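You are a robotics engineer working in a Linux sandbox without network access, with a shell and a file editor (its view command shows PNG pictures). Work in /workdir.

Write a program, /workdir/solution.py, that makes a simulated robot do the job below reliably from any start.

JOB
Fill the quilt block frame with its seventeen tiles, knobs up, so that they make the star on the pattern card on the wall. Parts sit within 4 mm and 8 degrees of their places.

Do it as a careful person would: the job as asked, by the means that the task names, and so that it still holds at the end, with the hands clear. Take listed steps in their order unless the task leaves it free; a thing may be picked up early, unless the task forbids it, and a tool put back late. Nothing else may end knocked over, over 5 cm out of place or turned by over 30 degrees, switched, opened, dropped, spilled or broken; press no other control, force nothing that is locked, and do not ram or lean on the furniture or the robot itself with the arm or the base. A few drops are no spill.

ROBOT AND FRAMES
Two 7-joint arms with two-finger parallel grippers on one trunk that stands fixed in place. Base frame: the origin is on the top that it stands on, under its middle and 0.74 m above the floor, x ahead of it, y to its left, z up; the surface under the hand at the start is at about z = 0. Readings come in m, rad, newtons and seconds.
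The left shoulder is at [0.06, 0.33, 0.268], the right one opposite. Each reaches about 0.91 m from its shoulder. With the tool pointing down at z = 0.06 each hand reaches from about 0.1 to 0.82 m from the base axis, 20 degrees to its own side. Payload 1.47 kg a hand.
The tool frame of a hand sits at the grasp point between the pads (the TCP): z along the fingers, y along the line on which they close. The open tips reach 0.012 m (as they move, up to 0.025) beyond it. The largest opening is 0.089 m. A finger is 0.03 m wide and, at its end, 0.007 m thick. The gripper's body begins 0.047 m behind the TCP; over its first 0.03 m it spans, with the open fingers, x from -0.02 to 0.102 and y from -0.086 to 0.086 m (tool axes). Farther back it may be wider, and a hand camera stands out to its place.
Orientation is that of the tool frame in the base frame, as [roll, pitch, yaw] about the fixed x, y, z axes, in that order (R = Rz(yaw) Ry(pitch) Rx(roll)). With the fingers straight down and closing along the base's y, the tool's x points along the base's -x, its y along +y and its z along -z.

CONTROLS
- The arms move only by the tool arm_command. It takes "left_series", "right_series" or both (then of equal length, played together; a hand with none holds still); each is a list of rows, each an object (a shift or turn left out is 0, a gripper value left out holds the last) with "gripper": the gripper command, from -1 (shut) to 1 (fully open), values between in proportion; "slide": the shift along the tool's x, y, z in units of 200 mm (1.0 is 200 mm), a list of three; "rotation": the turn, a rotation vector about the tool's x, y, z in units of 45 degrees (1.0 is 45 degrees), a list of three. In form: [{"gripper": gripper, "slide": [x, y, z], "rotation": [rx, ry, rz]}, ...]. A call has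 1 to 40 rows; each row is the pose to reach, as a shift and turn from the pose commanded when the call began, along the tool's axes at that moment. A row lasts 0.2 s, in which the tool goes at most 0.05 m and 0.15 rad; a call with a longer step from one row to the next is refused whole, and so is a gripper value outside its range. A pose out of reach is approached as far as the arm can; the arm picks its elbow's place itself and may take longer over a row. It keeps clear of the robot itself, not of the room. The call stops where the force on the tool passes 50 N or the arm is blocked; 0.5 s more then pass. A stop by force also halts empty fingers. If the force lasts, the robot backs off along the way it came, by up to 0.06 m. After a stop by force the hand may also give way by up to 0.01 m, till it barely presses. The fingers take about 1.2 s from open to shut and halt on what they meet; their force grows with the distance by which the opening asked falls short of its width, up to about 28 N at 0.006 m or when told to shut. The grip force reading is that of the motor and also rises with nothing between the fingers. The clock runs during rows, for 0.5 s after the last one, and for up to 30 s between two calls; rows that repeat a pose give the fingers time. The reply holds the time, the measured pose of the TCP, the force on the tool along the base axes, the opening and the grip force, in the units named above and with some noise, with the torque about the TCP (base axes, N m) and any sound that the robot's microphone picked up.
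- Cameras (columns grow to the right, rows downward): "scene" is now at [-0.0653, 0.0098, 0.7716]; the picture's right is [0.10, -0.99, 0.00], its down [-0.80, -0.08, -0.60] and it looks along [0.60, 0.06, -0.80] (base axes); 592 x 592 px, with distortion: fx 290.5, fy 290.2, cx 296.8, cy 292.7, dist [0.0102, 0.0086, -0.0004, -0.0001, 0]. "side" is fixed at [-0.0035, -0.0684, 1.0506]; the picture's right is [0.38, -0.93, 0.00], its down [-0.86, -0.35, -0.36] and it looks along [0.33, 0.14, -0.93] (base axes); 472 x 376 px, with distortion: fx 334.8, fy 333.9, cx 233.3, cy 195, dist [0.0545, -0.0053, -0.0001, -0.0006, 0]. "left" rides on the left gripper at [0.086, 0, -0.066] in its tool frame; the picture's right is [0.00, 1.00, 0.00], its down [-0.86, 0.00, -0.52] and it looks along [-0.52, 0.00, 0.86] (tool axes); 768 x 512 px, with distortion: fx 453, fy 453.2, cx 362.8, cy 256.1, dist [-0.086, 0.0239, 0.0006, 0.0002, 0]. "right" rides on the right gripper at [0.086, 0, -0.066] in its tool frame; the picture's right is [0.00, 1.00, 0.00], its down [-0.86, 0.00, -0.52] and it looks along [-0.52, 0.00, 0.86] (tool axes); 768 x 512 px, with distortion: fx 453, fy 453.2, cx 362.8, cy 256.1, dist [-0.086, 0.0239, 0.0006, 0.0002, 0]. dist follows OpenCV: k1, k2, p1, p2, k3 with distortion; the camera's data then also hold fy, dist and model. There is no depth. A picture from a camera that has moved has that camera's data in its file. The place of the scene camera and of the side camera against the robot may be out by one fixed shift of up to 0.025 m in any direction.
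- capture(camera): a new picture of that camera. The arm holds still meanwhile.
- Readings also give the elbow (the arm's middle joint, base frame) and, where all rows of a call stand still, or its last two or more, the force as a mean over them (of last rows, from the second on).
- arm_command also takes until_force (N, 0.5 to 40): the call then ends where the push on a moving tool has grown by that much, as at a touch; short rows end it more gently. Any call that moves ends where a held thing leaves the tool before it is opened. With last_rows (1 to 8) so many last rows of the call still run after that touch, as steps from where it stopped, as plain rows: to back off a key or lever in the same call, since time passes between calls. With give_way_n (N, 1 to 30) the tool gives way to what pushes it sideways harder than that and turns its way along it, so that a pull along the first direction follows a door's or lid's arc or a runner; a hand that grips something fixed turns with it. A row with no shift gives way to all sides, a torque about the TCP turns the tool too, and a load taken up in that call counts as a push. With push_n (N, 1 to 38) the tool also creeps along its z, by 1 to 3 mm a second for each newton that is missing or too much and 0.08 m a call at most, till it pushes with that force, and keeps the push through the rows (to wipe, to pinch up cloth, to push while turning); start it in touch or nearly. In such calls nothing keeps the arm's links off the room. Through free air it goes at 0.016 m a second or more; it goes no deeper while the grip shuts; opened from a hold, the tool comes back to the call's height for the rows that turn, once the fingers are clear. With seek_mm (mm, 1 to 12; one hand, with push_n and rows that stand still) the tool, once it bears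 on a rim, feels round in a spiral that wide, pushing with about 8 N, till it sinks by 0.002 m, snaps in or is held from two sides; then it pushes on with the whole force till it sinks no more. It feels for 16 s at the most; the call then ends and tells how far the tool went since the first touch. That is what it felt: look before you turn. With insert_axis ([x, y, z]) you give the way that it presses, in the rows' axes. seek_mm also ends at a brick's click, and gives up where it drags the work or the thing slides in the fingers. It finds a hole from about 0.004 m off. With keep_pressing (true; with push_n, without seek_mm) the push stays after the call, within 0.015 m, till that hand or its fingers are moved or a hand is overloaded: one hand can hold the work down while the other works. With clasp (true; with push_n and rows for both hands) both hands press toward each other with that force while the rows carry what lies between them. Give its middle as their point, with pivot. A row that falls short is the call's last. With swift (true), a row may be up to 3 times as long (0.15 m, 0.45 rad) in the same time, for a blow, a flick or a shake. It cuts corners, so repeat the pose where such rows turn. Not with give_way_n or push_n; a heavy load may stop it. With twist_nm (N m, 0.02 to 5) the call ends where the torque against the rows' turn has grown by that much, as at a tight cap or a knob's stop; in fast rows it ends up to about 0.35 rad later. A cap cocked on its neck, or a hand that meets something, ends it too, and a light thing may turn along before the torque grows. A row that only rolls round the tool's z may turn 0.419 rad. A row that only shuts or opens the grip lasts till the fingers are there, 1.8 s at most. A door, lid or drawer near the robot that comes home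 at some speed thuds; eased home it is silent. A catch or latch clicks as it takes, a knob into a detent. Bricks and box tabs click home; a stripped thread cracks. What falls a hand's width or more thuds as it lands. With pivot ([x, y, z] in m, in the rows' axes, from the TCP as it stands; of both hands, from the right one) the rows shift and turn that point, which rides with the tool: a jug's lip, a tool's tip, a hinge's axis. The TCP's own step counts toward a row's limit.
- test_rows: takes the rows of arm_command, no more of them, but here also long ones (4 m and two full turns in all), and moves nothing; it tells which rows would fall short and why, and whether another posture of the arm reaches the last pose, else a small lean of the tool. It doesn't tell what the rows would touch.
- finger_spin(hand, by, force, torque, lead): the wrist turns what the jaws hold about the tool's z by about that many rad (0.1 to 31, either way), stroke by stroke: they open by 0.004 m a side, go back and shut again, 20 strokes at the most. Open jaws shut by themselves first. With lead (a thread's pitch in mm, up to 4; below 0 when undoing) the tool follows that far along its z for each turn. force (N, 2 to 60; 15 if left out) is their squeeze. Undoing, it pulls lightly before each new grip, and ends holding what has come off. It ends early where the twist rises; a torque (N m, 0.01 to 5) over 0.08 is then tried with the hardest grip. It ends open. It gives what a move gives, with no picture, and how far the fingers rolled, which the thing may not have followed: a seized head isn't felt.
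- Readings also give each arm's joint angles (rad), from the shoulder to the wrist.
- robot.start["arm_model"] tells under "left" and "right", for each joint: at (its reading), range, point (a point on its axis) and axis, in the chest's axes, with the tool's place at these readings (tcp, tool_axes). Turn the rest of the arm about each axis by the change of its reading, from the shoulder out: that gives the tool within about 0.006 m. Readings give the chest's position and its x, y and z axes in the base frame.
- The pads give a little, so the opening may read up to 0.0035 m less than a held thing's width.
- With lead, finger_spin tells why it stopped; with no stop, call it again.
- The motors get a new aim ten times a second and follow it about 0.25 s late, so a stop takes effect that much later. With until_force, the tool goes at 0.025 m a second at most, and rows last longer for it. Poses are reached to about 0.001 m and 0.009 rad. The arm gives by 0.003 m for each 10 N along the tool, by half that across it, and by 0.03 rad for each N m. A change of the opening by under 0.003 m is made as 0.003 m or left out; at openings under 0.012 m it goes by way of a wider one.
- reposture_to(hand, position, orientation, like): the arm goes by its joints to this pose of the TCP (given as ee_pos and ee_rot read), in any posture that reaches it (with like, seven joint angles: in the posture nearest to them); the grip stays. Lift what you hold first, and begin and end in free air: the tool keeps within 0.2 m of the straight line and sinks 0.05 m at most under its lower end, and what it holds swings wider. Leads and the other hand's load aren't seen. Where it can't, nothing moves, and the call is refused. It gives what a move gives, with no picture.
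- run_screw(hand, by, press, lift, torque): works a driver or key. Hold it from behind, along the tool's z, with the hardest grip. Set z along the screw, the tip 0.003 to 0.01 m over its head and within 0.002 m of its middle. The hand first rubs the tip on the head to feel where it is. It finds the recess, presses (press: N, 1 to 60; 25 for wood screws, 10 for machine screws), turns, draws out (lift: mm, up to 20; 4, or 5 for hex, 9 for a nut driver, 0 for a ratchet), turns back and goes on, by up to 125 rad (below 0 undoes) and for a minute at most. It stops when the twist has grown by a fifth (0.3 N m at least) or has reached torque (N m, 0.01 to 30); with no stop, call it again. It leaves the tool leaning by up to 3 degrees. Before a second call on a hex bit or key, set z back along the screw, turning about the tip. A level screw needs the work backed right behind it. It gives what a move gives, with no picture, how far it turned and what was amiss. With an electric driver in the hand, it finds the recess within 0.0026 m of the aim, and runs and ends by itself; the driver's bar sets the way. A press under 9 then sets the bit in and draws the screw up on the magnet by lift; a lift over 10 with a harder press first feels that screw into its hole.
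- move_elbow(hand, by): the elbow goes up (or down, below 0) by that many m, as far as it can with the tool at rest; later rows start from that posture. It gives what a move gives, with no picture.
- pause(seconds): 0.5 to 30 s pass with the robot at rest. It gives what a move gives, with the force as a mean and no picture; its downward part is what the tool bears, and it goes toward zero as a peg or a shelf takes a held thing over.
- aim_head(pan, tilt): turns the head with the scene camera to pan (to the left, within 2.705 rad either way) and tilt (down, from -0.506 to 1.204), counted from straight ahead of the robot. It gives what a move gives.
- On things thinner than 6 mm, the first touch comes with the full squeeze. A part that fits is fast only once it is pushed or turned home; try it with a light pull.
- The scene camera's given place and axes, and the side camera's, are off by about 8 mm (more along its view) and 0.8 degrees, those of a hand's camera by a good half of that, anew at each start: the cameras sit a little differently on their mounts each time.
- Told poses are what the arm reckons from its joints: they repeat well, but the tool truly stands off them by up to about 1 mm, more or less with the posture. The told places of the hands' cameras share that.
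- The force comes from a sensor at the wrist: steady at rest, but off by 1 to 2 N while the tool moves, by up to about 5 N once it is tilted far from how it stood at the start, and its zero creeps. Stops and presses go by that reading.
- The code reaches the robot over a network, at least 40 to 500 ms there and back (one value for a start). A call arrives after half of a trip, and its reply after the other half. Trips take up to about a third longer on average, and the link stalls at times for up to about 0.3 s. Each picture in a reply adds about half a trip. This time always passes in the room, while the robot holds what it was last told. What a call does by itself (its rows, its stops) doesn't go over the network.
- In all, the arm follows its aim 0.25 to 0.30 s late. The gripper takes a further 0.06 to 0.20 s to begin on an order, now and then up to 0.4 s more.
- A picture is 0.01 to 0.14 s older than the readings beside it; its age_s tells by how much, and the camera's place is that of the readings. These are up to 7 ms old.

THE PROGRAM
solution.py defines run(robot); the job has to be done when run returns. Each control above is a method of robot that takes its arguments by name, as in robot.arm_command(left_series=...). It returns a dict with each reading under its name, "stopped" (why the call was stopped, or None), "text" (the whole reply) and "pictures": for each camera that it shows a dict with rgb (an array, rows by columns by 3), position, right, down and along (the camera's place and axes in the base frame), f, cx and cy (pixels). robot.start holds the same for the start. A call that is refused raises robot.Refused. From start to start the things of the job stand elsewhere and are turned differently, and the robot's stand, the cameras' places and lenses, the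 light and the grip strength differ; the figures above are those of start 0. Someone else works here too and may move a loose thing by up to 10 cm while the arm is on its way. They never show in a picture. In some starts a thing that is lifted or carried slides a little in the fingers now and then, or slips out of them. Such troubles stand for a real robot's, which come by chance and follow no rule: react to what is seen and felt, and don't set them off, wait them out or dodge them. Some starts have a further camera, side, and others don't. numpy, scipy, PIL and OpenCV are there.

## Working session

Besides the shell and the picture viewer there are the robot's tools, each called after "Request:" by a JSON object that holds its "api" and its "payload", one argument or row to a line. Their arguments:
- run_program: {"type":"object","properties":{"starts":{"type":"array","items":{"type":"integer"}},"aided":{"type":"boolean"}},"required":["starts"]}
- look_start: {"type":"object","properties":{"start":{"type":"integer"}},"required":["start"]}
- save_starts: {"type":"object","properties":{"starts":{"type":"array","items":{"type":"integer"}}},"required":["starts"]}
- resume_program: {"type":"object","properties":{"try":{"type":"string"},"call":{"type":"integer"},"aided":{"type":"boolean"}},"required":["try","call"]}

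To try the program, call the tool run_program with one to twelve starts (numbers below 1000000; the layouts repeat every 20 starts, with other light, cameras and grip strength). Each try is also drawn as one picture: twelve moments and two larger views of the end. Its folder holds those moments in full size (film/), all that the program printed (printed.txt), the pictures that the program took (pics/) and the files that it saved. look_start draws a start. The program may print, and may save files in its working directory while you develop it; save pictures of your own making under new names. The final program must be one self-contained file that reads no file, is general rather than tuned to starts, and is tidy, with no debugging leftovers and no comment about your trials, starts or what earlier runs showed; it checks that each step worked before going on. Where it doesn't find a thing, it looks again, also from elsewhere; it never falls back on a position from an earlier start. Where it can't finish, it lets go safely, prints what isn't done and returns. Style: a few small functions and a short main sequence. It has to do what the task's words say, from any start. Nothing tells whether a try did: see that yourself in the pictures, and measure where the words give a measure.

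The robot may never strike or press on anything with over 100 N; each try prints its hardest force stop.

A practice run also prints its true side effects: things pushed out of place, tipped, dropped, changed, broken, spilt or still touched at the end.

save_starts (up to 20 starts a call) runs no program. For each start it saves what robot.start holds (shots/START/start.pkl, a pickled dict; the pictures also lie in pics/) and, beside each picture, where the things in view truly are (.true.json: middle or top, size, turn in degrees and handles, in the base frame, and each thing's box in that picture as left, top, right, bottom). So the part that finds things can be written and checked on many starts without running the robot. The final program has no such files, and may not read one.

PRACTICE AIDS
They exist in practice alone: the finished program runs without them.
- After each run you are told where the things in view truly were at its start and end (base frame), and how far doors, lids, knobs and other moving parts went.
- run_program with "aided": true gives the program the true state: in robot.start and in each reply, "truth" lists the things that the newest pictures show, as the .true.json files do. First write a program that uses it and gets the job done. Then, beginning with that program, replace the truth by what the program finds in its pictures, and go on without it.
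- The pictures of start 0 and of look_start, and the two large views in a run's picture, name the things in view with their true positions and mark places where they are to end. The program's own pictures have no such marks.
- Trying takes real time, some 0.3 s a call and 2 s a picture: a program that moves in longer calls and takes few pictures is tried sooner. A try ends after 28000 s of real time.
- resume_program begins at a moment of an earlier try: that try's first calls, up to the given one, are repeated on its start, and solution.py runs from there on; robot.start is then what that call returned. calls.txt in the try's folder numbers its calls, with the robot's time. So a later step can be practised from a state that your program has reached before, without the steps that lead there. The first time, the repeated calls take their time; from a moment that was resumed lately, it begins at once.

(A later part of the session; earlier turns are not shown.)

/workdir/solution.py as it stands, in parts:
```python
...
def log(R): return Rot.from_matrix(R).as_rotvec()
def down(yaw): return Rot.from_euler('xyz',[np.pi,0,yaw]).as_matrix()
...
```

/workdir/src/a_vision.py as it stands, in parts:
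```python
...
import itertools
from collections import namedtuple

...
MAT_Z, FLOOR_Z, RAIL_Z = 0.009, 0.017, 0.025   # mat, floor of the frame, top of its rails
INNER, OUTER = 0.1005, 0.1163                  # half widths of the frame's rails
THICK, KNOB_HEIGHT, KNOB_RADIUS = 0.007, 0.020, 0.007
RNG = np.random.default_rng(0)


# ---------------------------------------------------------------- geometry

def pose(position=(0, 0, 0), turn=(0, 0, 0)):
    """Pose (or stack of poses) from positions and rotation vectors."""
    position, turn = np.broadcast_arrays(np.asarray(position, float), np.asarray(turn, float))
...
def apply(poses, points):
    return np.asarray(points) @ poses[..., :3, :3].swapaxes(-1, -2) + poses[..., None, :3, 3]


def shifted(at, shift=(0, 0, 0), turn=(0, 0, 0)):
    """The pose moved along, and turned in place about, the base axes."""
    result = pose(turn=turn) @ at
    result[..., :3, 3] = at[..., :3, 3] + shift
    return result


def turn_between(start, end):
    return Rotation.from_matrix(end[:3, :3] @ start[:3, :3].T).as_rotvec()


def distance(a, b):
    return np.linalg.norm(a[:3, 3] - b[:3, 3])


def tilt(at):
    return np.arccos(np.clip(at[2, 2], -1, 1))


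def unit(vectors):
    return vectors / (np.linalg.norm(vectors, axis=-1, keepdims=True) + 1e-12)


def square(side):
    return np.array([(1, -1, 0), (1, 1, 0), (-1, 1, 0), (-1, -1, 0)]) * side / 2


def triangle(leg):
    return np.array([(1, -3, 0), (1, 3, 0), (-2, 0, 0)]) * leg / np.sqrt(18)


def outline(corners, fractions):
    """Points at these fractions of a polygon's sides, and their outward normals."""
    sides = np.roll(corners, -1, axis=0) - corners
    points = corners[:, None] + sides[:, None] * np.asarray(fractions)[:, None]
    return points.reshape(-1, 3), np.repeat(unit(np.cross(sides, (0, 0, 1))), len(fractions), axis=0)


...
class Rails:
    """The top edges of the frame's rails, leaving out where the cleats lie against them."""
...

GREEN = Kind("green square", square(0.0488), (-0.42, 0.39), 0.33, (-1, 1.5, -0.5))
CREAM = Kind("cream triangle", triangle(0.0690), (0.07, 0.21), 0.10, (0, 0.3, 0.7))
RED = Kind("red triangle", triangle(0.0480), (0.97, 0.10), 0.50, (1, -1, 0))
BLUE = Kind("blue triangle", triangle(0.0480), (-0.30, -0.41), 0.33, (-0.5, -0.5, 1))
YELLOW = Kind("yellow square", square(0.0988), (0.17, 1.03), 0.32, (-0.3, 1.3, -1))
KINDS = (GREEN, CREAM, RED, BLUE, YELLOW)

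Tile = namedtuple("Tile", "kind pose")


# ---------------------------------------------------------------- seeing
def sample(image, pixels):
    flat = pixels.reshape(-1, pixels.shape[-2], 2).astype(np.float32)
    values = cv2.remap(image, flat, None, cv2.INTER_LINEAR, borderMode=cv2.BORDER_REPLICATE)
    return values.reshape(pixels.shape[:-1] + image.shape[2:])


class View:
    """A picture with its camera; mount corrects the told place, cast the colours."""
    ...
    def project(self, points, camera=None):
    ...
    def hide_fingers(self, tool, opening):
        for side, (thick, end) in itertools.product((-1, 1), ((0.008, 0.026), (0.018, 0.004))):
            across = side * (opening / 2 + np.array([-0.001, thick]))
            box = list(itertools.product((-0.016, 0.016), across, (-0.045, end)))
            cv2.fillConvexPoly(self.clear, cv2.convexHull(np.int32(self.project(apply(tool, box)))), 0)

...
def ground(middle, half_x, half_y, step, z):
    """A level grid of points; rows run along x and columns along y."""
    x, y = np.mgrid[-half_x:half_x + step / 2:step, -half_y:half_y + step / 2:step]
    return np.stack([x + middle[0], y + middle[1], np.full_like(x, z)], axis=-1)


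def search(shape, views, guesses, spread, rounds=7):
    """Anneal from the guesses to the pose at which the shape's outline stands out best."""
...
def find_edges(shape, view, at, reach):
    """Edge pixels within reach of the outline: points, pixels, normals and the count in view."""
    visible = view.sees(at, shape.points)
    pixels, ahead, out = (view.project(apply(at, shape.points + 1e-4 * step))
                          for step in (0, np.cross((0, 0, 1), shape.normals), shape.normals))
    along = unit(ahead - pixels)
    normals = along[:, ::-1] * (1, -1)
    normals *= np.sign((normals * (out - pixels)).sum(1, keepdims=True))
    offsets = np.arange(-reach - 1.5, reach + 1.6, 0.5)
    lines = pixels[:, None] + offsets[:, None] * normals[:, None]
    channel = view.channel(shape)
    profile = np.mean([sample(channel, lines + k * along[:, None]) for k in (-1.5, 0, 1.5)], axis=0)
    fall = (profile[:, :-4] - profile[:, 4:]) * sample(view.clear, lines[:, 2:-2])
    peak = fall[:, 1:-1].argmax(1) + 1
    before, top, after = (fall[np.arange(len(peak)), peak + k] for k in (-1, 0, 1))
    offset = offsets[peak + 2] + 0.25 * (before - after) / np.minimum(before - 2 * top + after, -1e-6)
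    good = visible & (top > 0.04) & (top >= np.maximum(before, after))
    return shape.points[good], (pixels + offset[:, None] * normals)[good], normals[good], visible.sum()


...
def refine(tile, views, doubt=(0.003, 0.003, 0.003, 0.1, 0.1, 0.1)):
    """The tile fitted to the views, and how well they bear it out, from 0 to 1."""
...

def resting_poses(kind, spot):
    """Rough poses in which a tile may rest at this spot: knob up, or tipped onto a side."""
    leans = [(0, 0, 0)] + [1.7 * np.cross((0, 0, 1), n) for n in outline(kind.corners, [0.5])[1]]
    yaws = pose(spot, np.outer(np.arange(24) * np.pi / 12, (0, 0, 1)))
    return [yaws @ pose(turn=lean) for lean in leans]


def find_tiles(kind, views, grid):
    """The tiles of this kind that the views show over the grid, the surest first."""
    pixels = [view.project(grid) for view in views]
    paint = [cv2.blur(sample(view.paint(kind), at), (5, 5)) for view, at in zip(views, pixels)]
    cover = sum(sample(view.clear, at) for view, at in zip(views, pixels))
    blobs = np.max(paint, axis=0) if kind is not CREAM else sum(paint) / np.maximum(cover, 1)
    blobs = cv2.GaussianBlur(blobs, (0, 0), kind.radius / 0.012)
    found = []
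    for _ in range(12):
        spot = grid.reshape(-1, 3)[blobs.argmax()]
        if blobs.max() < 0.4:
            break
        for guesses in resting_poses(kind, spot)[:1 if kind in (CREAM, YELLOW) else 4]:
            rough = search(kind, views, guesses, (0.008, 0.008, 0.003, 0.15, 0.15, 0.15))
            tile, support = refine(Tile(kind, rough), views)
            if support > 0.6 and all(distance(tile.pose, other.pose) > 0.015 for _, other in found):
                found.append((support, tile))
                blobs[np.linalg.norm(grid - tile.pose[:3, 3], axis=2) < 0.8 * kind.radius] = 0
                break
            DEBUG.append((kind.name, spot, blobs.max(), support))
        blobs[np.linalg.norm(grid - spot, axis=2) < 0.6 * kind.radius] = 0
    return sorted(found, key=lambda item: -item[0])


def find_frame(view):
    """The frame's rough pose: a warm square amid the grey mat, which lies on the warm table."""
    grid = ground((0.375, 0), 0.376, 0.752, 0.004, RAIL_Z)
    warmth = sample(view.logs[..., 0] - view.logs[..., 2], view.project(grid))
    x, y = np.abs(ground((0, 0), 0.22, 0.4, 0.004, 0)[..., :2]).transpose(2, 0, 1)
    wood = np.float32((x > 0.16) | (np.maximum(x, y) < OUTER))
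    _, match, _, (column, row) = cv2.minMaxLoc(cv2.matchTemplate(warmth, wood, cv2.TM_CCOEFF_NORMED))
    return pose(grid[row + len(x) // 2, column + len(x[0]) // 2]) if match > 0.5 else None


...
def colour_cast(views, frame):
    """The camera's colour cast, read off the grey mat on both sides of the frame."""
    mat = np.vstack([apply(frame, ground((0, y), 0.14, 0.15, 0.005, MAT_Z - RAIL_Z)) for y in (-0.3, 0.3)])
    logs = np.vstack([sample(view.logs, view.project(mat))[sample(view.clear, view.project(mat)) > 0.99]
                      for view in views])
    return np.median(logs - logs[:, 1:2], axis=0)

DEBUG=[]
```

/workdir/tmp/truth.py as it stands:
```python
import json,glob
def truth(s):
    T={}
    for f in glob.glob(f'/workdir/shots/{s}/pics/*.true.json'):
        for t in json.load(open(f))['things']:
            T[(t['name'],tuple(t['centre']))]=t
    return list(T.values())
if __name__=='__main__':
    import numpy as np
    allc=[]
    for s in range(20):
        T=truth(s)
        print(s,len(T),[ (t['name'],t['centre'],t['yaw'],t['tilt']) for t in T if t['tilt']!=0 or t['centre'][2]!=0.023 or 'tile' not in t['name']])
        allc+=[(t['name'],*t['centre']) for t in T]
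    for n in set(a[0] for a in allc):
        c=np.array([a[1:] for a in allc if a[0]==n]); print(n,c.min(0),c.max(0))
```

View /workdir/tmp/m0.png

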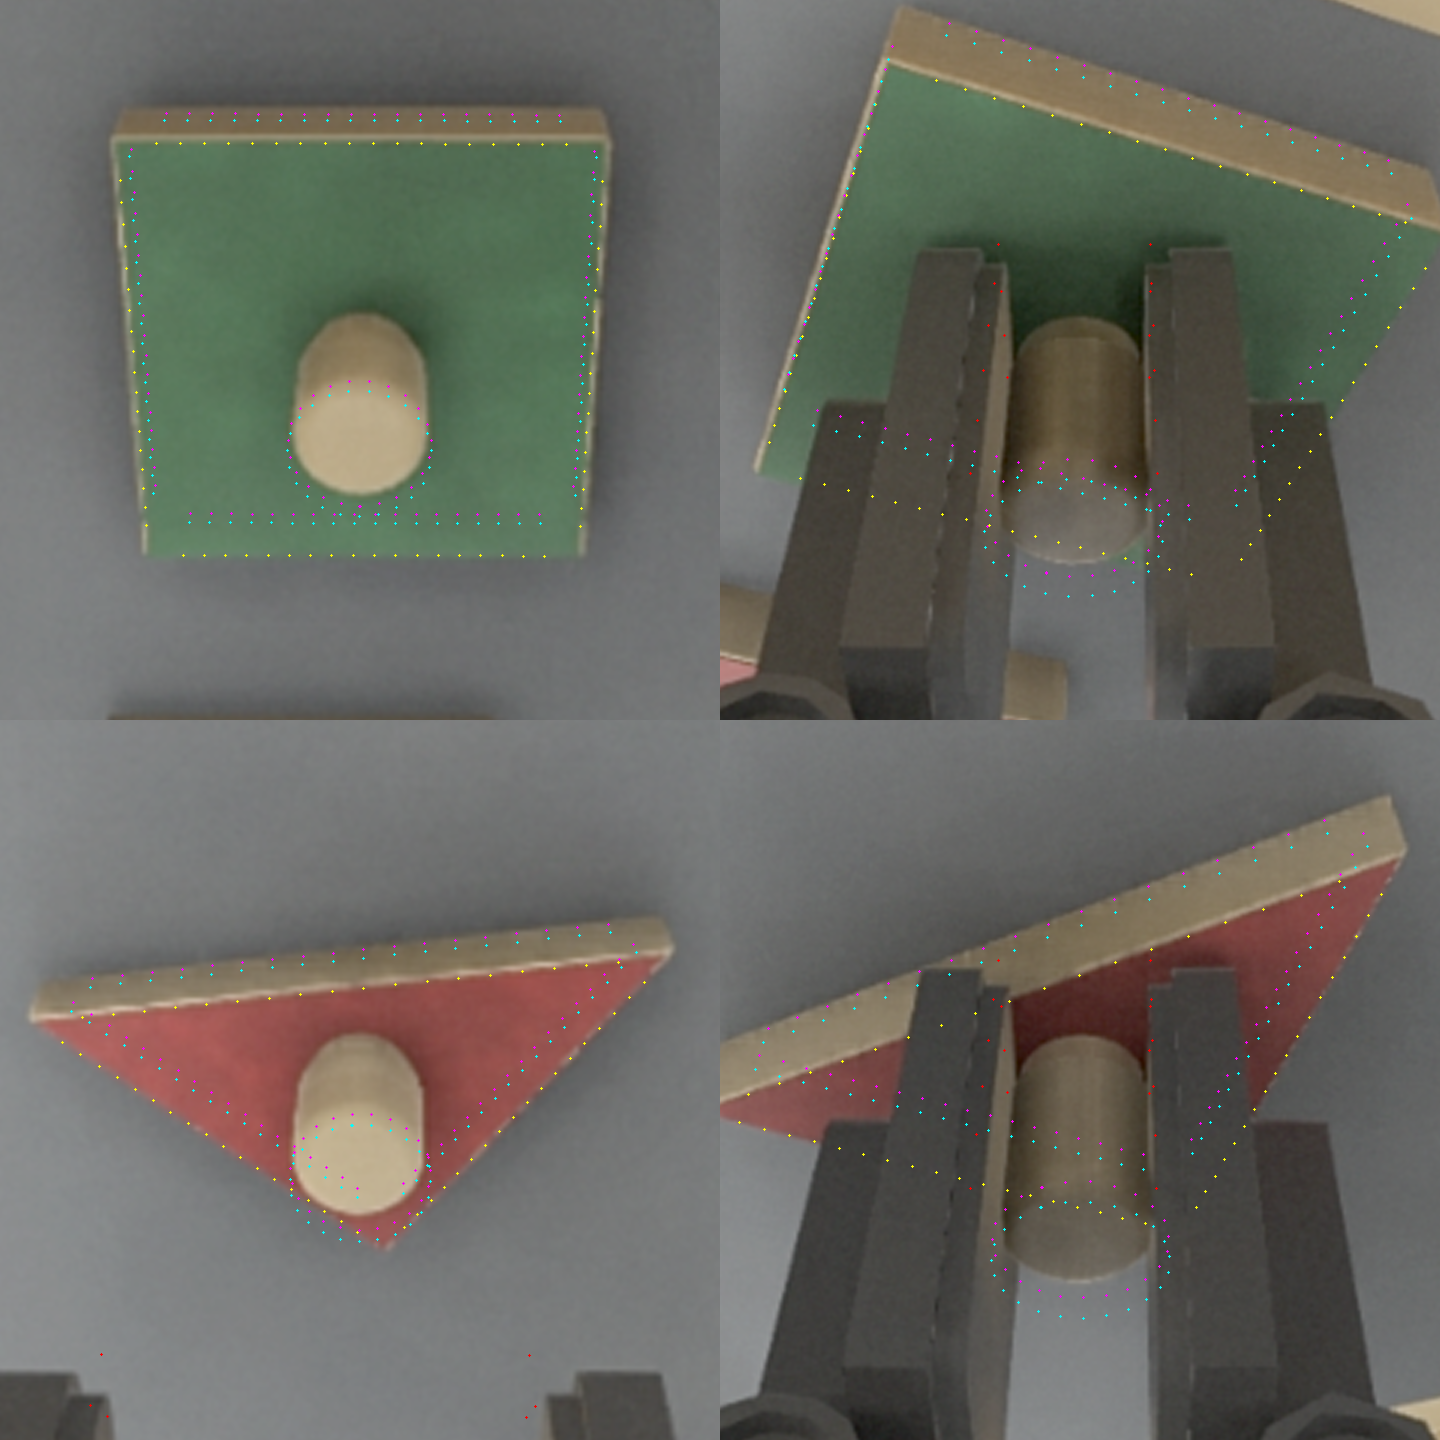

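```bash
cd /workdir && python3 - <<'E'
import re
s=open('src/a_vision.py').read()
s=s.replace('''THICK, KNOB_HEIGHT, KNOB_RADIUS = 0.007, 0.020, 0.007
''','''THICK, KNOB_HEIGHT, KNOB_RADIUS = 0.009, 0.018, 0.0065
TABLE = np.array([0.41, 0.61])                 # from the frame to the table's edges, where walls stand
FINGER_TIP = 0.025                             # beyond the TCP, with the fingers nearly shut
CARRY_Z = 0.095                                # TCP height at which a held tile clears all knobs
OPEN, SHUT = -0.38, -1.0
UP = np.array([0.0, 0.0, 1.0])
''')
s=s.replace('''

# ---------------------------------------------------------------- geometry
''','''

class Setback(Exception):
    """A step did not work."""


def check(condition, problem):
    if not condition:
        raise Setback(problem)


# ---------------------------------------------------------------- geometry
''')
s=s.replace('''    return Rotation.from_matrix(end[:3, :3] @ start[:3, :3].T).as_rotvec()
''','''    return Rotation.from_matrix(end[..., :3, :3] @ start[..., :3, :3].swapaxes(-1, -2)).as_rotvec()


def spins(count):
    """So many turns about z, evenly spread round the circle."""
    return pose(turn=np.outer(np.arange(count) * 2 * np.pi / count, UP))
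''')
s=s.replace('''    return np.arccos(np.clip(at[2, 2], -1, 1))''','''    """The angle between a pose's z axis and the vertical."""
    return np.arccos(np.clip(np.abs(at[..., 2, 2]), 0, 1))''')
s=s.replace('''square(0.0488)''','square(0.0482)').replace('triangle(0.0480)','triangle(0.0476)')
s=s.replace('''    yaws = pose(spot, np.outer(np.arange(24) * np.pi / 12, (0, 0, 1)))
    return [yaws @ pose(turn=lean) for lean in leans]''','''    return [pose(spot) @ spins(24) @ pose(turn=lean) for lean in leans[:1 + len(kind.corners) // kind.symmetry]]''')
a=s.index('def find_tiles'); b=s.index('def find_frame')
s=s[:a]+'''def find_tiles(kind, views, grid, known):
    """The tiles of this kind that the views show over the grid, other than the known ones."""
    pixels = [view.project(grid) for view in views]
    paint = [cv2.blur(sample(view.paint(kind), at), (5, 5)) for view, at in zip(views, pixels)]
    cover = sum(sample(view.clear, at) for view, at in zip(views, pixels))
    blobs = np.max(paint, axis=0) if kind is not CREAM else sum(paint) / np.maximum(cover, 1)
    blobs = cv2.GaussianBlur(blobs, (0, 0), kind.radius / 0.012)
    tried, found = [tile.pose[:3, 3] for tile in known if tile.kind is kind], []
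    for _ in range(10):
        for spot in tried:
            blobs[np.linalg.norm((grid - spot)[..., :2], axis=2) < 0.8 * kind.radius] = 0
        if blobs.max() < 0.35:
            break
        spot = grid.reshape(-1, 3)[blobs.argmax()]
        tried = [spot]
        near = [view for view in views if sample(view.clear, view.project(spot + kind.corners)).any()]
        for guesses in resting_poses(kind, spot) if near else ():
            tile, support = locate(kind, near, guesses, (0.008, 0.008, 0.004, 0.15, 0.15, 0.15))
            if support > 0.7:
                if all(distance(tile.pose, other.pose) > 0.015 for other in known + found):
                    found.append(tile)
                tried.append(tile.pose[:3, 3])
                break
    return found


'''+s[b:]
s=s.replace('''def resting_poses(''','''def locate(kind, views, guesses, spread):
    return refine(Tile(kind, search(kind, views, guesses, spread)), views)


def resting_poses(''')
s=s.replace('''    return pose(grid[row + len(x) // 2, column + len(x[0]) // 2]) if match > 0.5 else None
''','''    check(match > 0.5, "the frame is not in view")
    return pose(grid[row + len(x) // 2, column + len(x[0]) // 2])


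def read_card(view, frame):
    """The star's seats in the frame's axes, in the order of filling: from the rails inward."""
    wall = apply(frame @ pose((TABLE[0], 0, 0.3), (0, -np.pi / 2, 0)), ground((0, 0), 0.29, 0.6, 0.002, 0))
    logs = sample(view.logs, view.project(wall))
    yellow = cv2.blur(logs[..., :2].min(axis=2) - logs[..., 2], (3, 3))
    peak = cv2.erode(yellow, np.ones((21, 21)))
    _, labels, boxes, middles = cv2.connectedComponentsWithStats(np.uint8(yellow > 0.7 * peak.max()))
    centre = labels.flat[peak.argmax()]
    scale = np.sqrt(boxes[centre, cv2.CC_STAT_AREA]) / 0.1

    def places(x, y, yaw):
        return list(spins(4) @ pose((x, y, FLOOR_Z + THICK - RAIL_Z), yaw * UP))

    points = places(0.2 / 3, 0.1 / 3, -np.pi / 4) + places(0.2 / 3, -0.1 / 3, np.pi / 4)
    redness = sample(logs @ np.float32((1, 0, -1)), middles[centre] - scale * np.array(points)[:, 1::-1, 3])
    redness -= redness.mean()
    check((redness > 0.3).sum() == (redness < -0.3).sum() == 4, "the pattern card can't be read")
    return ([Tile(GREEN, at) for at in places(0.075, 0.075, 0)]
            + [Tile(CREAM, at) for at in places(0.25 / 3, 0, 0)]
            + [Tile(RED if red > 0 else BLUE, at) for red, at in zip(redness, points)]
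            + [Tile(YELLOW, places(0, 0, 0)[0])])
''')
s=s.replace('\nDEBUG=[]','').replace('from collections import namedtuple','from dataclasses import dataclass')
s=s.replace('''
Tile = namedtuple("Tile", "kind pose")
''','''

@dataclass(eq=False)
class Tile:
    kind: Kind
    pose: np.ndarray
''')
s=s.replace('np.cross(sides, (0, 0, 1))','np.cross(sides, UP)').replace('np.cross((0, 0, 1), ','np.cross(UP, ')
open('src/a_vision.py','w').write(s.rstrip()+'\n')
E
cat > src/b_arm.py <<'E'


# ---------------------------------------------------------------- moving

DOWN = pose(turn=(np.pi, 0, 0))   # the tool pointing down, its camera toward x
HAND = [(x, side * y, z) for side in (-1, 1) for x, y, z in   # corners of the gripper and its camera
        ((-0.02, 0.06, -0.047), (0.02, 0.06, -0.047), (0.102, 0.025, -0.047), (0.115, 0.025, -0.08))]


class Arm:
    """One arm with its gripper and camera; frame is where this arm sees the quilt frame."""

    def __init__(self, robot, name, frame):
        self.robot, self.name, self.frame = robot, name, frame
        self.side = 1 if name == "left" else -1
        model, chest = robot.start["arm_model"][name], np.array(robot.start["chest position"])
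        self.joints, self.axes = chest + model["point"], unit(np.array(model["axis"]))
        self.first_angles, self.limits = np.array(model["at"]), np.array(model["range"])
        self.first_tool = pose(chest + model["tcp"], -Rotation.from_matrix(model["tool_axes"]).as_rotvec())
        self.mount, self.cast = np.eye(4), np.zeros(3)
        self.reply = robot.start
        self.aim = self.tool()

    def read(self, reading):
        return self.reply[f"{self.name}_{reading}"]

    def tool(self):
        return pose(self.read("ee_pos"), Rotation.from_euler("xyz", self.read("ee_rot")).as_rotvec())

    def holds_knob(self):
        return abs(self.read("grip_width") - 2 * KNOB_RADIUS) < 0.006

    def forward(self, angles):
        """For each row of joint angles: the tool's pose, and the joints' places and axes."""
        moved, joints, axes = np.eye(4), [], []
        for joint, axis, angle in zip(self.joints, self.axes, (angles - self.first_angles).T):
            moved = moved @ pose(joint, np.outer(angle, axis)) @ pose(-joint)
            joints.append(moved[:, :3] @ (*joint, 1))
            axes.append(moved[:, :3, :3] @ axis)
        return moved @ self.first_tool, np.stack(joints, axis=1), np.stack(axes, axis=1)

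    def postures(self, tools):
        """Joint angles that reach, or come near, each tool pose with the elbow upright."""
        bearing = (apply(tools, [(0, 0, -0.25)])[:, 0] - self.joints[0]) @ (1, 1j, 0)
        angles = np.tile([0, 0, 0, 2.2, 0, 0.9, 0], (len(tools), 1))
        angles[:, 0] = -self.side * np.angle(bearing)
        angles[:, 6] = self.side * np.angle(tools[:, :3, 0] @ (1, 1j, 0) / bearing)
        for _ in range(12):
            reached, joints, axes = self.forward(angles)
            axes[:, 2] = 0
            rates = np.concatenate([np.cross(axes, reached[:, None, :3, 3] - joints), axes], axis=2)
            miss = np.hstack([(tools - reached)[:, :3, 3], turn_between(reached, tools)])[..., None]
            step = (rates @ np.linalg.solve(rates.swapaxes(1, 2) @ rates + 1e-5 * np.eye(6), miss))[..., 0]
            angles += step / np.maximum(1, 2.5 * np.abs(step).max(axis=1, keepdims=True))
        return angles

    def effort(self, tools):
        """How awkward each tool pose is; infinite where out of reach or too near to something."""
        angles = self.postures(tools)
        reached, joints, _ = self.forward(angles)
        hand = apply(tools, HAND)
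        margin = np.minimum(angles - self.limits[:, 0], self.limits[:, 1] - angles)
        safe = ((np.abs(reached - tools).max(axis=(1, 2)) < 0.001) & (margin.min(axis=1) > 0.04)
                & (margin[:, 6] > 0.45) & (margin[:, 4] > 1) & (angles[:, 5] > 0.2)
                & (np.abs(joints[:, 2:, :2] - self.frame[:2, 3]) < TABLE - 0.09).all(axis=(1, 2))
                & (np.abs(hand[..., :2] - self.frame[:2, 3]) < TABLE - 0.02).all(axis=(1, 2))
                & (np.linalg.norm((hand - self.joints[0])[..., :2], axis=2).min(axis=1) > 0.085)
                & (hand[..., 2].min(axis=1) > FLOOR_Z + THICK + KNOB_HEIGHT))
        cramp = np.maximum(0.2 - margin, 0).sum(axis=1)
        return np.where(safe, 2 * tilt(tools) ** 2 + 0.05 * (angles[:, 4::2] ** 2).sum(axis=1) + 6 * cramp, np.inf)

    def easiest(self, tools, extra=0):
        cost = self.effort(tools) + extra
        check(np.isfinite(cost.min()), f"the {self.name} arm can't reach there safely")
        return tools[cost.argmin()]

    def reposture(self, goal):
        """Go by the joints, through free air, to the goal."""
        self.reply = self.robot.reposture_to(
            hand=self.name, position=goal[:3, 3].tolist(), like=self.postures(goal[None])[0].tolist(),
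            orientation=Rotation.from_matrix(goal[:3, :3]).as_euler("xyz").tolist())
        self.arrive(goal)

    def arrive(self, goal):
        there = not self.reply["stopped"] and distance(self.tool(), goal) < 0.004
        self.aim = goal if there else self.tool()
        check(there, f"the {self.name} arm fell short: {self.reply['stopped']}")

    def command(self, path, gripper=None, **options):
        rows = [{"slide": (step[:3, 3] / 0.2).tolist(),
                 "rotation": (turn_between(np.eye(4), step) / (np.pi / 4)).tolist(),
                 **({} if gripper is None else {"gripper": gripper})}
                for step in np.linalg.inv(self.aim) @ path]
        self.reply = self.robot.arm_command(**{f"{self.name}_series": rows}, **options)

    def line(self, goal, step):
        shift, turn = (goal - self.aim)[:3, 3], turn_between(self.aim, goal)
        count = int(max(np.linalg.norm(shift) / step, np.linalg.norm(turn) / 0.12)) + 1
        return np.array([shifted(self.aim, shift * k / count, turn * k / count) for k in range(1, count + 1)])

    def move(self, goal, step=0.02):
        self.command(self.line(goal, step))
        self.arrive(goal)

    def feel(self, goal):
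        """Go slowly toward the goal, and stop at a touch."""
        self.command(self.line(goal, 0.003), until_force=3.5)
        self.aim = min(self.line(goal, 0.0002), key=lambda at: distance(at, self.tool())) \
            if self.reply["stopped"] else goal

    def carry(self, goal):
        """Swing round the shoulder to the goal without dipping."""
        start, end = self.postures(np.array([self.aim, goal]))
        count = min(40, int(max(distance(self.aim, goal) / 0.025, np.abs(end - start)[::2].sum() / 0.11)) + 3)
        path = self.forward(np.linspace(start, end, count + 1))[0]
        path[:, 2, 3] = np.linspace(self.aim[2, 3], goal[2, 3], count + 1)
        self.command(path[1:])
        self.arrive(goal)

    def grip(self, gripper):
        self.command(self.aim[None], gripper)

    def let_go(self):
        self.grip(OPEN)
        self.move(self.aim @ pose(-0.03 * UP), 0.01)
        self.move(shifted(self.aim, 0.05 * UP))

    def park(self):
        goal = pose(self.frame[:3, 3] + (0.08, 0.36 * self.side, 0.25)) @ DOWN
        if distance(self.aim, goal) > 0.002:
            self.reposture(goal)

    def look(self):
        view = View(self.robot.capture(camera=self.name)["pictures"][self.name], self.mount, self.cast)
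        view.hide_fingers(self.tool(), self.read("grip_width"))
        return view

    def look_at(self, spot, height, yaw, aside=0):
        """A view of a spot given from the frame, from the bearing nearest to yaw that is in reach."""
        around = pose((*(self.frame[:2, 3] + spot), height), yaw * UP) @ spins(16)
        tools = around @ DOWN @ pose((0.42 * height - 0.058, aside, 0))
        self.reposture(self.easiest(tools, -5 * spins(16)[:, 0, 0]))
        return self.look()

    def calibrate(self):
        """Measure the empty frame, and with it the camera's mount and colour cast."""
        bearing = np.angle((self.frame[:3, 3] - self.joints[0]) @ (1, 1j, 0))
        views = [self.look_at((0, 0), height, bearing + sign * yaw, sign * aside)
                 for height, yaw, aside in ((0.2, -1.57, 0.08), (0.14, 0, 0.05), (0.25, 0, 0.12)) for sign in (1, -1)]
        frame, mount, support = calibrate(views, self.frame)
        check(support > 0.7, f"the {self.name} camera can't make out the frame")
        self.frame, self.mount, self.cast = frame, mount, colour_cast(views, frame)
E
cat > src/c_job.py <<'E'


# ---------------------------------------------------------------- handling a tile
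# A grip is the tool's pose in the tile's own frame.

SEATED, ENTERING = 1.014, 0.95   # a seat's distance from the middle, as a share of that on the card


def seat_pose(arm, seat, spread=SEATED):
    return arm.frame @ shifted(seat.pose, seat.pose[:3, 3] * (spread - 1, spread - 1, 0))


def hover(tools):
    return shifted(tools @ pose(-0.06 * UP), 0.025 * UP)


def lifted(tool, kind, grip):
    """The tool pose raised till the held tile clears all knobs."""
    lowest = apply(tool @ np.linalg.inv(grip), kind.corners)[:, 2].min()
    return shifted(tool, max(CARRY_Z - FINGER_TIP - lowest, 0.025) * UP)


def choose_grip(arm, tile, seat):
    """The grip to close on the tile's knob, and what it becomes as the pads square the knob up."""
    yaw, pitch, roll = (part.ravel() for part in np.meshgrid(
        np.arange(24) * np.pi / 12, np.r_[-1.35:-0.5:6j, -0.4:0.4:9j, 0.5:0.8:3j], np.linspace(-0.3, 0.3, 5)))
    depth = (KNOB_HEIGHT - 0.002 - 0.010 * np.abs(np.sin(pitch))) / np.cos(pitch) - 0.015 * np.abs(roll)
    on_knob = pose(KNOB_HEIGHT * UP, np.outer(yaw, UP)) @ DOWN
    pitched = pose(turn=np.outer(pitch, (0, 1, 0))) @ pose(np.outer(np.minimum(depth, 0.016) - FINGER_TIP, UP))
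    closing, holding = on_knob @ pose(turn=np.outer(roll, (1, 0, 0))) @ pitched, on_knob @ pitched
    placing = np.min([arm.effort(seat_pose(arm, seat) @ spin @ holding[2::5])
                      for spin in spins(tile.kind.symmetry)], axis=0).repeat(5)
    cost = (arm.effort(tile.pose @ closing) + 0.1 * arm.effort(hover(tile.pose @ closing))
            + np.minimum(placing, 3) + 4 * np.abs(pitch) + 2 * np.abs(roll))
    check(np.isfinite(cost.min()), f"a {tile.kind.name} lies out of reach")
    return closing[cost.argmin()], holding[cost.argmin()]


def find_again(arm, tile, doubt):
    """The tile as the hand's camera shows it now, or None if it is not about there."""
    views = [arm.look()]
    found, support = refine(tile, views, doubt)
    if support < 0.8:
        found, support = locate(tile.kind, views, tile.pose[None], 1.5 * np.array(doubt))
    return found if support > 0.65 else None


def pick(arm, tile, seat):
    """Lift the tile by its knob; returns the grip."""
    closing, holding = choose_grip(arm, tile, seat)
    arm.reposture(hover(tile.pose @ closing))
    found = find_again(arm, tile, (0.003, 0.003, 0.002, 0.04, 0.04, 0.1))
    check(found, f"a {tile.kind.name} is no longer where it was seen")
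    arm.move(found.pose @ closing @ pose(-0.025 * UP))
    arm.feel(found.pose @ closing)
    check(distance(arm.aim, found.pose @ closing) < 0.005, f"the fingers met something over a {tile.kind.name}")
    arm.grip(SHUT)
    check(arm.holds_knob(), f"the fingers missed the knob of a {tile.kind.name}")
    arm.move(lifted(arm.aim, tile.kind, holding), 0.01)
    return holding


def measure_grip(arm, kind, grip):
    """The grip as the camera shows it, since the tile may have slid."""
    check(arm.holds_knob(), f"a {kind.name} slipped out of the fingers")
    held = find_again(arm, Tile(kind, arm.tool() @ np.linalg.inv(grip)), (0.002, 0.002, 0.001, 0.04, 0.04, 0.1))
    check(held, f"the held {kind.name} can't be made out")
    return np.linalg.inv(held.pose) @ arm.tool()


def place(arm, seat, grip, spread):
    """Lower the held tile to the floor, nearer the middle by spread, and slide it into its seat."""
    entries = seat_pose(arm, seat, spread) @ spins(seat.kind.symmetry)
    entry = arm.easiest(entries @ grip) @ np.linalg.inv(grip)
    target = shifted(entry, (seat_pose(arm, seat) - entry)[:3, 3])
    check(tilt(grip) < 0.35, f"a {seat.kind.name} needs a straighter grip")
    arm.carry(lifted(entry @ grip, seat.kind, grip))
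    for nudge in [(0, 0, 0), *square(0.002)]:
        grip = measure_grip(arm, seat.kind, grip)
        check(tilt(grip) < 0.4, f"a {seat.kind.name} has tipped in the fingers")
        goal = arm.easiest(shifted(entry @ grip, nudge)[None])
        arm.move(lifted(goal, seat.kind, grip))
        arm.feel(shifted(goal, -0.004 * UP))
        height = (arm.tool() - goal)[2, 3]
        if height < 0.0025:
            arm.move(shifted(target @ grip, (height + 0.001) * UP), 0.002)
            return arm.let_go()
        arm.move(lifted(goal, seat.kind, grip), 0.01)
    raise Setback(f"a {seat.kind.name} won't go into its seat")


def set_down(arm, kind, grip, spot):
    """Put the held tile down at the spot, as level as the hand can hold it."""
    eased = pose(turn=np.outer(np.linspace(0, 1, 11), turn_between(grip, DOWN) * 0 + level_turn(grip))) @ grip
    tools = (pose(spot) @ spins(24)[:, None] @ eased).reshape(-1, 4, 4)
    goal = arm.easiest(tools, 10 * tilt(tools @ np.linalg.inv(grip)) ** 2)
    arm.carry(lifted(goal, kind, grip))
    arm.feel(shifted(goal, -0.012 * UP))


def level_turn(grip):
    """The shortest turn that points the tool straight down."""
    return unit(np.cross(grip[:3, 2], -UP)) * tilt(grip)


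# ---------------------------------------------------------------- the job

def look_around(robot, find):
    """What find makes of the head's view; the head looks elsewhere while it fails."""
    for pan, nod in ((0, 0.85), (0.25, 0.7), (-0.25, 0.7)):
        try:
            return find(View(robot.capture(camera="scene")["pictures"]["scene"]))
        except Setback:
            robot.aim_head(pan=pan, tilt=nod)
    return find(View(robot.capture(camera="scene")["pictures"]["scene"]))


class Quilt:
    """The arms, the star's seats, which of them are filled, and where loose tiles were seen."""

    def __init__(self, robot):
        frame = look_around(robot, find_frame)
        self.arms = [Arm(robot, name, frame) for name in ("left", "right")]
        for arm in self.arms:
            arm.grip(OPEN)
            arm.park()
        self.seats = look_around(robot, lambda view: read_card(view, frame))
        self.filled, self.loose = [], []
        for arm in self.arms:
            self.use(arm).calibrate()

    def empty(self):
        return [seat for seat in self.seats if seat not in self.filled]

    def use(self, arm):
        """Get the other arms out of this one's way."""
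        for other in self.arms:
            if other is not arm:
                other.park()
        return arm

    def known(self, arm):
        return self.loose + [Tile(seat.kind, seat_pose(arm, seat)) for seat in self.filled]

    def survey(self, yaw):
        """Find the loose tiles, each arm on its own side, looking from the bearing yaw."""
        self.loose = []
        for arm in self.arms:
            views = [self.use(arm).look_at((x, y * arm.side), 0.25, yaw) for x, y in
                     ((0.18, 0.42), (0.18, 0.25), (0.18, 0.06), (-0.08, 0.06), (-0.08, 0.25), (-0.08, 0.42))]
            grid = ground(arm.frame[:2, 3] + (0, 0.3 * arm.side), 0.33, 0.32, 0.003, MAT_Z + THICK)
            for kind in KINDS:
                self.loose += find_tiles(kind, views, grid, self.known(arm))

    def inspect(self, arm, seats):
        """Count as filled just those of the seats whose tiles are seen lying flat in them."""
        doubtful = seats
        for yaw in (0.8, 2.2, -0.6):
            if doubtful:
                view = self.use(arm).look_at((0, 0), 0.22, -arm.side * yaw)
                doubtful = [seat for seat in doubtful if not is_seated(seat.kind, seat_pose(arm, seat), view)]
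        self.filled = [seat for seat in seats if seat not in doubtful]
        return not doubtful

    def free_spot(self, arm):
        """The place within easy reach, in the frame or on the mat, that has the most room."""
        spots = ground(arm.frame[:2, 3] + (0, 0.18 * arm.side), 0.1, 0.18, 0.01, FLOOR_Z + THICK).reshape(-1, 3)
        spots = spots[np.linalg.norm((spots - arm.joints[0])[:, :2], axis=1) > 0.28]
        things = np.vstack([apply(arm.frame, Rails.points)] + [
            apply(tile.pose, size * tile.kind.points) for tile in self.known(arm) for size in (0.4, 1)])
        return max(spots, key=lambda spot: np.linalg.norm(things - spot, axis=1).min())

    def fill(self, seat):
        """Bring the nearest tile of the seat's kind into it."""
        middle = self.arms[0].frame
        tiles = [tile for tile in self.loose if tile.kind is seat.kind]
        check(tiles, f"no loose {seat.kind.name} is in view")
        tile = min(tiles, key=lambda tile: distance(tile.pose, middle))
        self.loose.remove(tile)
        arm = self.use(self.arms[int(tile.pose[1, 3] < middle[1, 3])])
        grip = pick(arm, tile, seat)
        hemmed_in = any(other in self.filled for other in self.seats[self.seats.index(seat):])
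        try:
            place(arm, seat, grip, SEATED if hemmed_in else ENTERING)
        except Setback:
            if arm.holds_knob():
                set_down(arm, seat.kind, grip, self.free_spot(arm))
            raise
        check(self.inspect(arm, self.filled + [seat]), "a tile does not sit right")

    def recover(self):
        """Lower and let go of whatever a hand still holds, and raise the hands."""
        for arm in self.arms:
            if arm.aim[2, 3] < 0.18:
                if arm.holds_knob():
                    arm.feel(shifted(arm.aim, (0.03 - arm.aim[2, 3]) * UP))
                arm.let_go()
                self.inspect(arm, self.filled)


def is_seated(kind, at, view):
    tile, support = refine(Tile(kind, at), [view], (0.002, 0.002, 0.0003, 0.003, 0.003, 0.05))
    off = np.linalg.norm(apply(tile.pose, kind.corners) - apply(at, kind.corners), axis=1).max()
    return support > 0.7 and off < 0.0025


def run(robot):
    quilt = Quilt(robot)
    for attempt in range(8):
        try:
            quilt.recover()
            quilt.survey(yaw=2.4 * attempt)
            while quilt.empty():
                quilt.fill(quilt.empty()[0])
            break
        except (Setback, robot.Refused) as problem:
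            print(f"Looking again, as {problem}.")
    quilt.recover()
    quilt.use(None)
    print("Not done:", [seat.kind.name for seat in quilt.empty()]) if quilt.empty() else print("Done.")
E
cat > src/z_dev.py <<'E'


# ---- development log
import pickle as _pk, time as _tm, traceback as _tb
_run = run
def run(robot):
    np.set_printoptions(precision=4, suppress=True, linewidth=200)
    out = open("out.txt", "w"); LOG = []; t0 = _tm.time(); G = globals(); N = [0]
    def say(*a): print("%4.0f" % (_tm.time() - t0), *a, file=out, flush=True)
    def ps(p): return "(%.1f %.1f %.1f y%.1f t%.1f)" % (*(p[:3, 3] * 1000), np.degrees(np.arctan2(p[1, 0], p[0, 0])), np.degrees(tilt(p)))
    def wrap(o, n, after):
        f = o[n] if isinstance(o, dict) else getattr(o, n)
        def g(*a, **k):
            r = f(*a, **k); after(r, *a, **k); return r
        o.__setitem__(n, g) if isinstance(o, dict) else setattr(o, n, g)
    def st(s, what): say("   ", what, s.name[0], ps(s.tool()), s.read("joint angles"), "F", s.read("wrist_force"), "w", s.read("grip_width"), "clk", s.reply["clock"], (s.reply["stopped"] or "")[:110], s.reply.get("sound") or "")
    wrap(Arm, "command", lambda r, s, path, *a, **k: st(s, "cmd%d" % len(path)))
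    wrap(Arm, "reposture", lambda r, s, *a: st(s, "post"))
    def looked(v, s):
        v.n = len(LOG); p = dict(v.picture); p["rgb"] = cv2.imencode(".webp", p["rgb"][..., ::-1], [cv2.IMWRITE_WEBP_QUALITY, 101])[1] if False else None
        LOG.append(dict(h=s.name, pic=p, tool=s.tool(), w=s.read("grip_width"), mount=s.mount, cast=s.cast, frame=s.frame, fits=[], sum=int(v.picture["rgb"].sum()))); say("    look", v.n)
    wrap(Arm, "look", looked)
    def refined(r, tile, views, *a):
        LOG[views[-1].n]["fits"].append((KINDS.index(tile.kind), tile.pose, r[0].pose, r[1], [v.n for v in views], a))
        if not a or a[0][3] > 0.01: say("      refine", tile.kind.name[:5], len(views), ps(tile.pose), "->", ps(r[0].pose), "%.2f" % r[1])
        else: print(" [%s %.1f %.1f y%.1f s%.2f]" % (tile.kind.name[0], *((r[0].pose - tile.pose)[:2, 3] * 1000), np.degrees(turn_between(tile.pose, r[0].pose)[2]), r[1]), end="", file=out)
    wrap(G, "refine", refined)
    wrap(G, "calibrate", lambda r, *a: say("CAL", ps(r[0]), ps(r[1]), r[2]))
    wrap(G, "choose_grip", lambda r, arm, tile, seat: say("\nPICK", arm.name, tile.kind.name, ps(tile.pose), "seat", ps(seat.pose), "grip", ps(r[0]), ps(r[1])))
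    wrap(G, "measure_grip", lambda r, arm, kind, grip: say("  HELD", ps(np.linalg.inv(grip)), "->", ps(np.linalg.inv(r))))
    wrap(Quilt, "survey", lambda r, q, *a, **k: say("SURVEY", len(q.loose), "+", len(q.filled), *[t.kind.name[0] + ps(t.pose) for t in q.loose]))
    wrap(Setback, "__init__", lambda r, s, *a: say("\nSETBACK", *a))
    try:
        _run(robot)
    except BaseException:
        say(_tb.format_exc()); raise
    finally:
        _pk.dump(LOG, open("log.pkl", "wb")); say("END")
E
cat > build.sh <<'E'
cd /workdir; cat src/a_vision.py src/b_arm.py src/c_job.py > tmp/sol.py
if [ "$1" = final ]; then cp tmp/sol.py solution.py; else cat tmp/sol.py src/z_dev.py > solution.py; fi
python3 -c "import sys; sys.path.insert(0,'/workdir'); sys.dont_write_bytecode=True; import solution"
E
sh build.sh
cat > tmp/t3.py <<'E'
import sys,pickle,time; sys.path[:0]=['/workdir/tmp']
from sol import *
from truth import truth
np.set_printoptions(precision=3,suppress=True,linewidth=170)
NAME={GREEN:'small square',CREAM:'large tri',RED:'red',BLUE:'blue',YELLOW:'large square'}
class R: pass
def true_tiles(st,frame):
    o=[]
    for t in truth(st):
        k=[k for k in KINDS if NAME[k] in t['name']][0]
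        c=np.array(t['centre']); rel=(c-frame[:3,3])[:2]; e=np.abs(rel)-(.16,.475); d=np.zeros(3); d[e.argmax()]=np.sign(rel[e.argmax()])
        p=pose(c,np.cross(UP,d)*np.radians(t['tilt']))@pose(turn=UP*(np.radians(t['yaw'])+(np.pi/4 if k.symmetry==1 else 0)))@pose((-k.corners[0][0] if k.symmetry==1 else 0,0,-.0045))
        o.append(Tile(k,p))
    return o
if __name__=='__main__':
  L=pickle.load(open(f'/workdir/runs/005_start0/log.pkl','rb')); v=View(L[2]['pic']); seats=read_card(v,find_frame(v))
  for st in (0,3,13,14):
    L=pickle.load(open(f'/workdir/runs/005_start{st}/log.pkl','rb')); v=View(L[2]['pic']); print([s.kind.name[0] for s in read_card(v,find_frame(v))][8:16])
  for st in range(20):
    r=R(); r.start=pickle.load(open(f'/workdir/shots/{st}/start.pkl','rb'))
    fr=find_frame(View(r.start['pictures']['scene'])); arms=[Arm(r,h,fr) for h in('left','right')]
    txt=''
    for t in true_tiles(st,fr):
        a=arms[int(t.pose[1,3]<fr[1,3])]; rr=np.linalg.norm((t.pose[:3,3]-a.joints[0])[:2])
        if rr>.2 and tilt(t.pose)<.2: continue
        t0=time.time()
        try:
            c,h=choose_grip(a,t,[s for s in seats if s.kind is t.kind][0]); q=a.postures((t.pose@c)[None])[0]
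            txt+=' |%s r%.2f t%.0f: p%.0f m%.0f j7 %.1f'%(t.kind.name[0],rr,np.degrees(tilt(t.pose)),np.degrees(tilt(h)),np.degrees(tilt(c)),q[6])
        except Setback: txt+=' |%s r%.2f t%.0f FAIL %s'%(t.kind.name[0],rr,np.degrees(tilt(t.pose)),t.pose[:3,3])
    print(st,fr[:2,3],txt,round(time.time()-t0,1))
E
python3 tmp/t3.py; ls runs/006_start0 runs/006_start0/pics | head -20; df -h /workdir | tail -1
```

```text
['b', 'b', 'b', 'b', 'r', 'r', 'r', 'r']
['b', 'b', 'b', 'b', 'r', 'r', 'r', 'r']
['b', 'b', 'b', 'b', 'r', 'r', 'r', 'r']
['b', 'b', 'b', 'b', 'r', 'r', 'r', 'r']
0 [0.355 0.012]  |c r0.20 t0: p29 m33 j7 2.1 |g r0.17 t0: p37 m40 j7 2.5 |c r0.16 t21: p17 m24 j7 -1.0 0.2
1 [ 0.335 -0.1  ]  |g r0.18 t0: p37 m40 j7 2.4 |b r0.49 t16: p0 m0 j7 1.3 |c r0.20 t22: p37 m40 j7 -2.2 |b r0.18 t0: p37 m40 j7 2.4 0.2
2 [0.359 0.064]  |g r0.59 t21: p0 m0 j7 -0.3 |r r0.48 t17: p0 m0 j7 -0.8 |c r0.18 t0: p37 m40 j7 2.6 |g r0.17 t0: p37 m40 j7 -2.6 |c r0.17 t0: p37 m40 j7 -2.5 0.2
3 [0.347 0.008]  |b r0.48 t21: p0 m0 j7 -0.0 |g r0.17 t0: p37 m40 j7 -2.5 |g r0.16 t0: p37 m40 j7 -2.6 |c r0.15 t0: p46 m48 j7 2.6 0.2
4 [ 0.311 -0.116]  |g r0.13 t0: p37 m40 j7 2.4 |b r0.13 t0: p37 m40 j7 2.6 0.2
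5 [ 0.355 -0.004]  |b r0.38 t14: p0 m9 j7 0.0 |g r0.19 t0: p37 m40 j7 2.5 |c r0.18 t21: p17 m24 j7 1.0 |c r0.18 t0: p37 m40 j7 -2.5 |b r0.16 t0: p46 m48 j7 2.6 0.2
6 [0.343 0.004]  |c r0.16 t11: p29 m33 j7 2.5 |b r0.47 t16: p0 m0 j7 0.7 |g r0.19 t0: p37 m40 j7 -2.4 |c r0.16 t0: p37 m40 j7 2.6 |b r0.15 t0: p46 m48 j7 -2.6 0.2
7 [0.359 0.06 ]  |c r0.14 t8: p37 m40 j7 2.6 |b r0.49 t20: p0 m0 j7 -0.6 |g r0.17 t0: p37 m40 j7 2.6 |b r0.15 t0: p46 m48 j7 2.6 0.2
8 [0.363 0.004]  |c r0.13 t9 FAIL [0.188 0.317 0.016] |b r0.15 t0: p46 m48 j7 2.6 0.2
9 [ 0.391 -0.004]  |c r0.14 t9 FAIL [0.184 0.391 0.015] |b r0.17 t0: p46 m48 j7 2.6 0.2
10 [0.371 0.036]  |r r0.15 t0: p46 m48 j7 -2.6 |c r0.20 t0: p37 m40 j7 -2.5 0.2
11 [ 0.371 -0.096]  |g r0.18 t0: p46 m48 j7 2.5 |c r0.13 t10 FAIL [0.191 0.309 0.017] |b r0.15 t0: p46 m48 j7 2.6 0.2
12 [ 0.363 -0.012]  |b r0.47 t14: p0 m0 j7 -0.9 |g r0.17 t11: p29 m33 j7 2.5 |c r0.31 t14: p11 m21 j7 0.2 |c r0.15 t0: p46 m48 j7 -2.6 |b r0.16 t0: p46 m48 j7 2.5 0.2
13 [0.367 0.012]  |r r0.49 t90 FAIL [0.546 0.272 0.009] |g r0.17 t0: p46 m48 j7 2.6 |c r0.19 t0: p37 m40 j7 2.5 |c r0.14 t10 FAIL [0.19  0.375 0.017] 0.2
14 [ 0.307 -0.112]  |g r0.11 t0: p37 m40 j7 2.6 |b r0.17 t0: p0 m17 j7 -1.1 |r r0.16 t0: p29 m33 j7 -2.5 |c r0.14 t12: p37 m40 j7 -2.4 0.2
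15 [0.347 0.048]  |g r0.18 t0: p37 m40 j7 2.5 |c r0.17 t0: p37 m40 j7 -2.6 |b r0.47 t12: p0 m0 j7 -0.2 |b r0.16 t16: p46 m48 j7 -2.5 0.2
16 [0.379 0.   ]  |c r0.33 t12: p0 m17 j7 -2.1 |b r0.47 t15: p0 m0 j7 0.8 |g r0.15 t0 FAIL [ 0.202 -0.274  0.018] |c r0.18 t0: p46 m48 j7 2.6 |b r0.16 t0 FAIL [ 0.215 -0.349  0.018] 0.2
17 [0.355 0.032]  |r r0.48 t18: p0 m0 j7 1.2 |c r0.17 t0: p37 m40 j7 -2.6 |g r0.13 t15 FAIL [ 0.188 -0.302  0.016] |c r0.18 t8: p17 m24 j7 -1.9 |b r0.22 t16: p0 m17 j7 -1.4 0.2
18 [ 0.355 -0.02 ]  |c r0.21 t14: p11 m21 j7 0.9 |g r0.15 t12 FAIL [ 0.191 -0.255  0.017] |c r0.18 t0: p37 m40 j7 -2.5 |b r0.17 t0: p37 m40 j7 2.6 0.2
19 [0.379 0.096]  |c r0.16 t8 FAIL [0.18  0.438 0.011] 0.2
runs/006_start0:
calls.txt
film
film.png
log.pkl
out.txt
pics
printed.txt
solution.py

runs/006_start0/pics:
000_left.json
000_left.png
000_right.json
000_right.png
000_scene.json
000_scene.png
000_side.json
000_side.png
004_right.json
/dev/vda        252G  1.8G   80G   3% /
```

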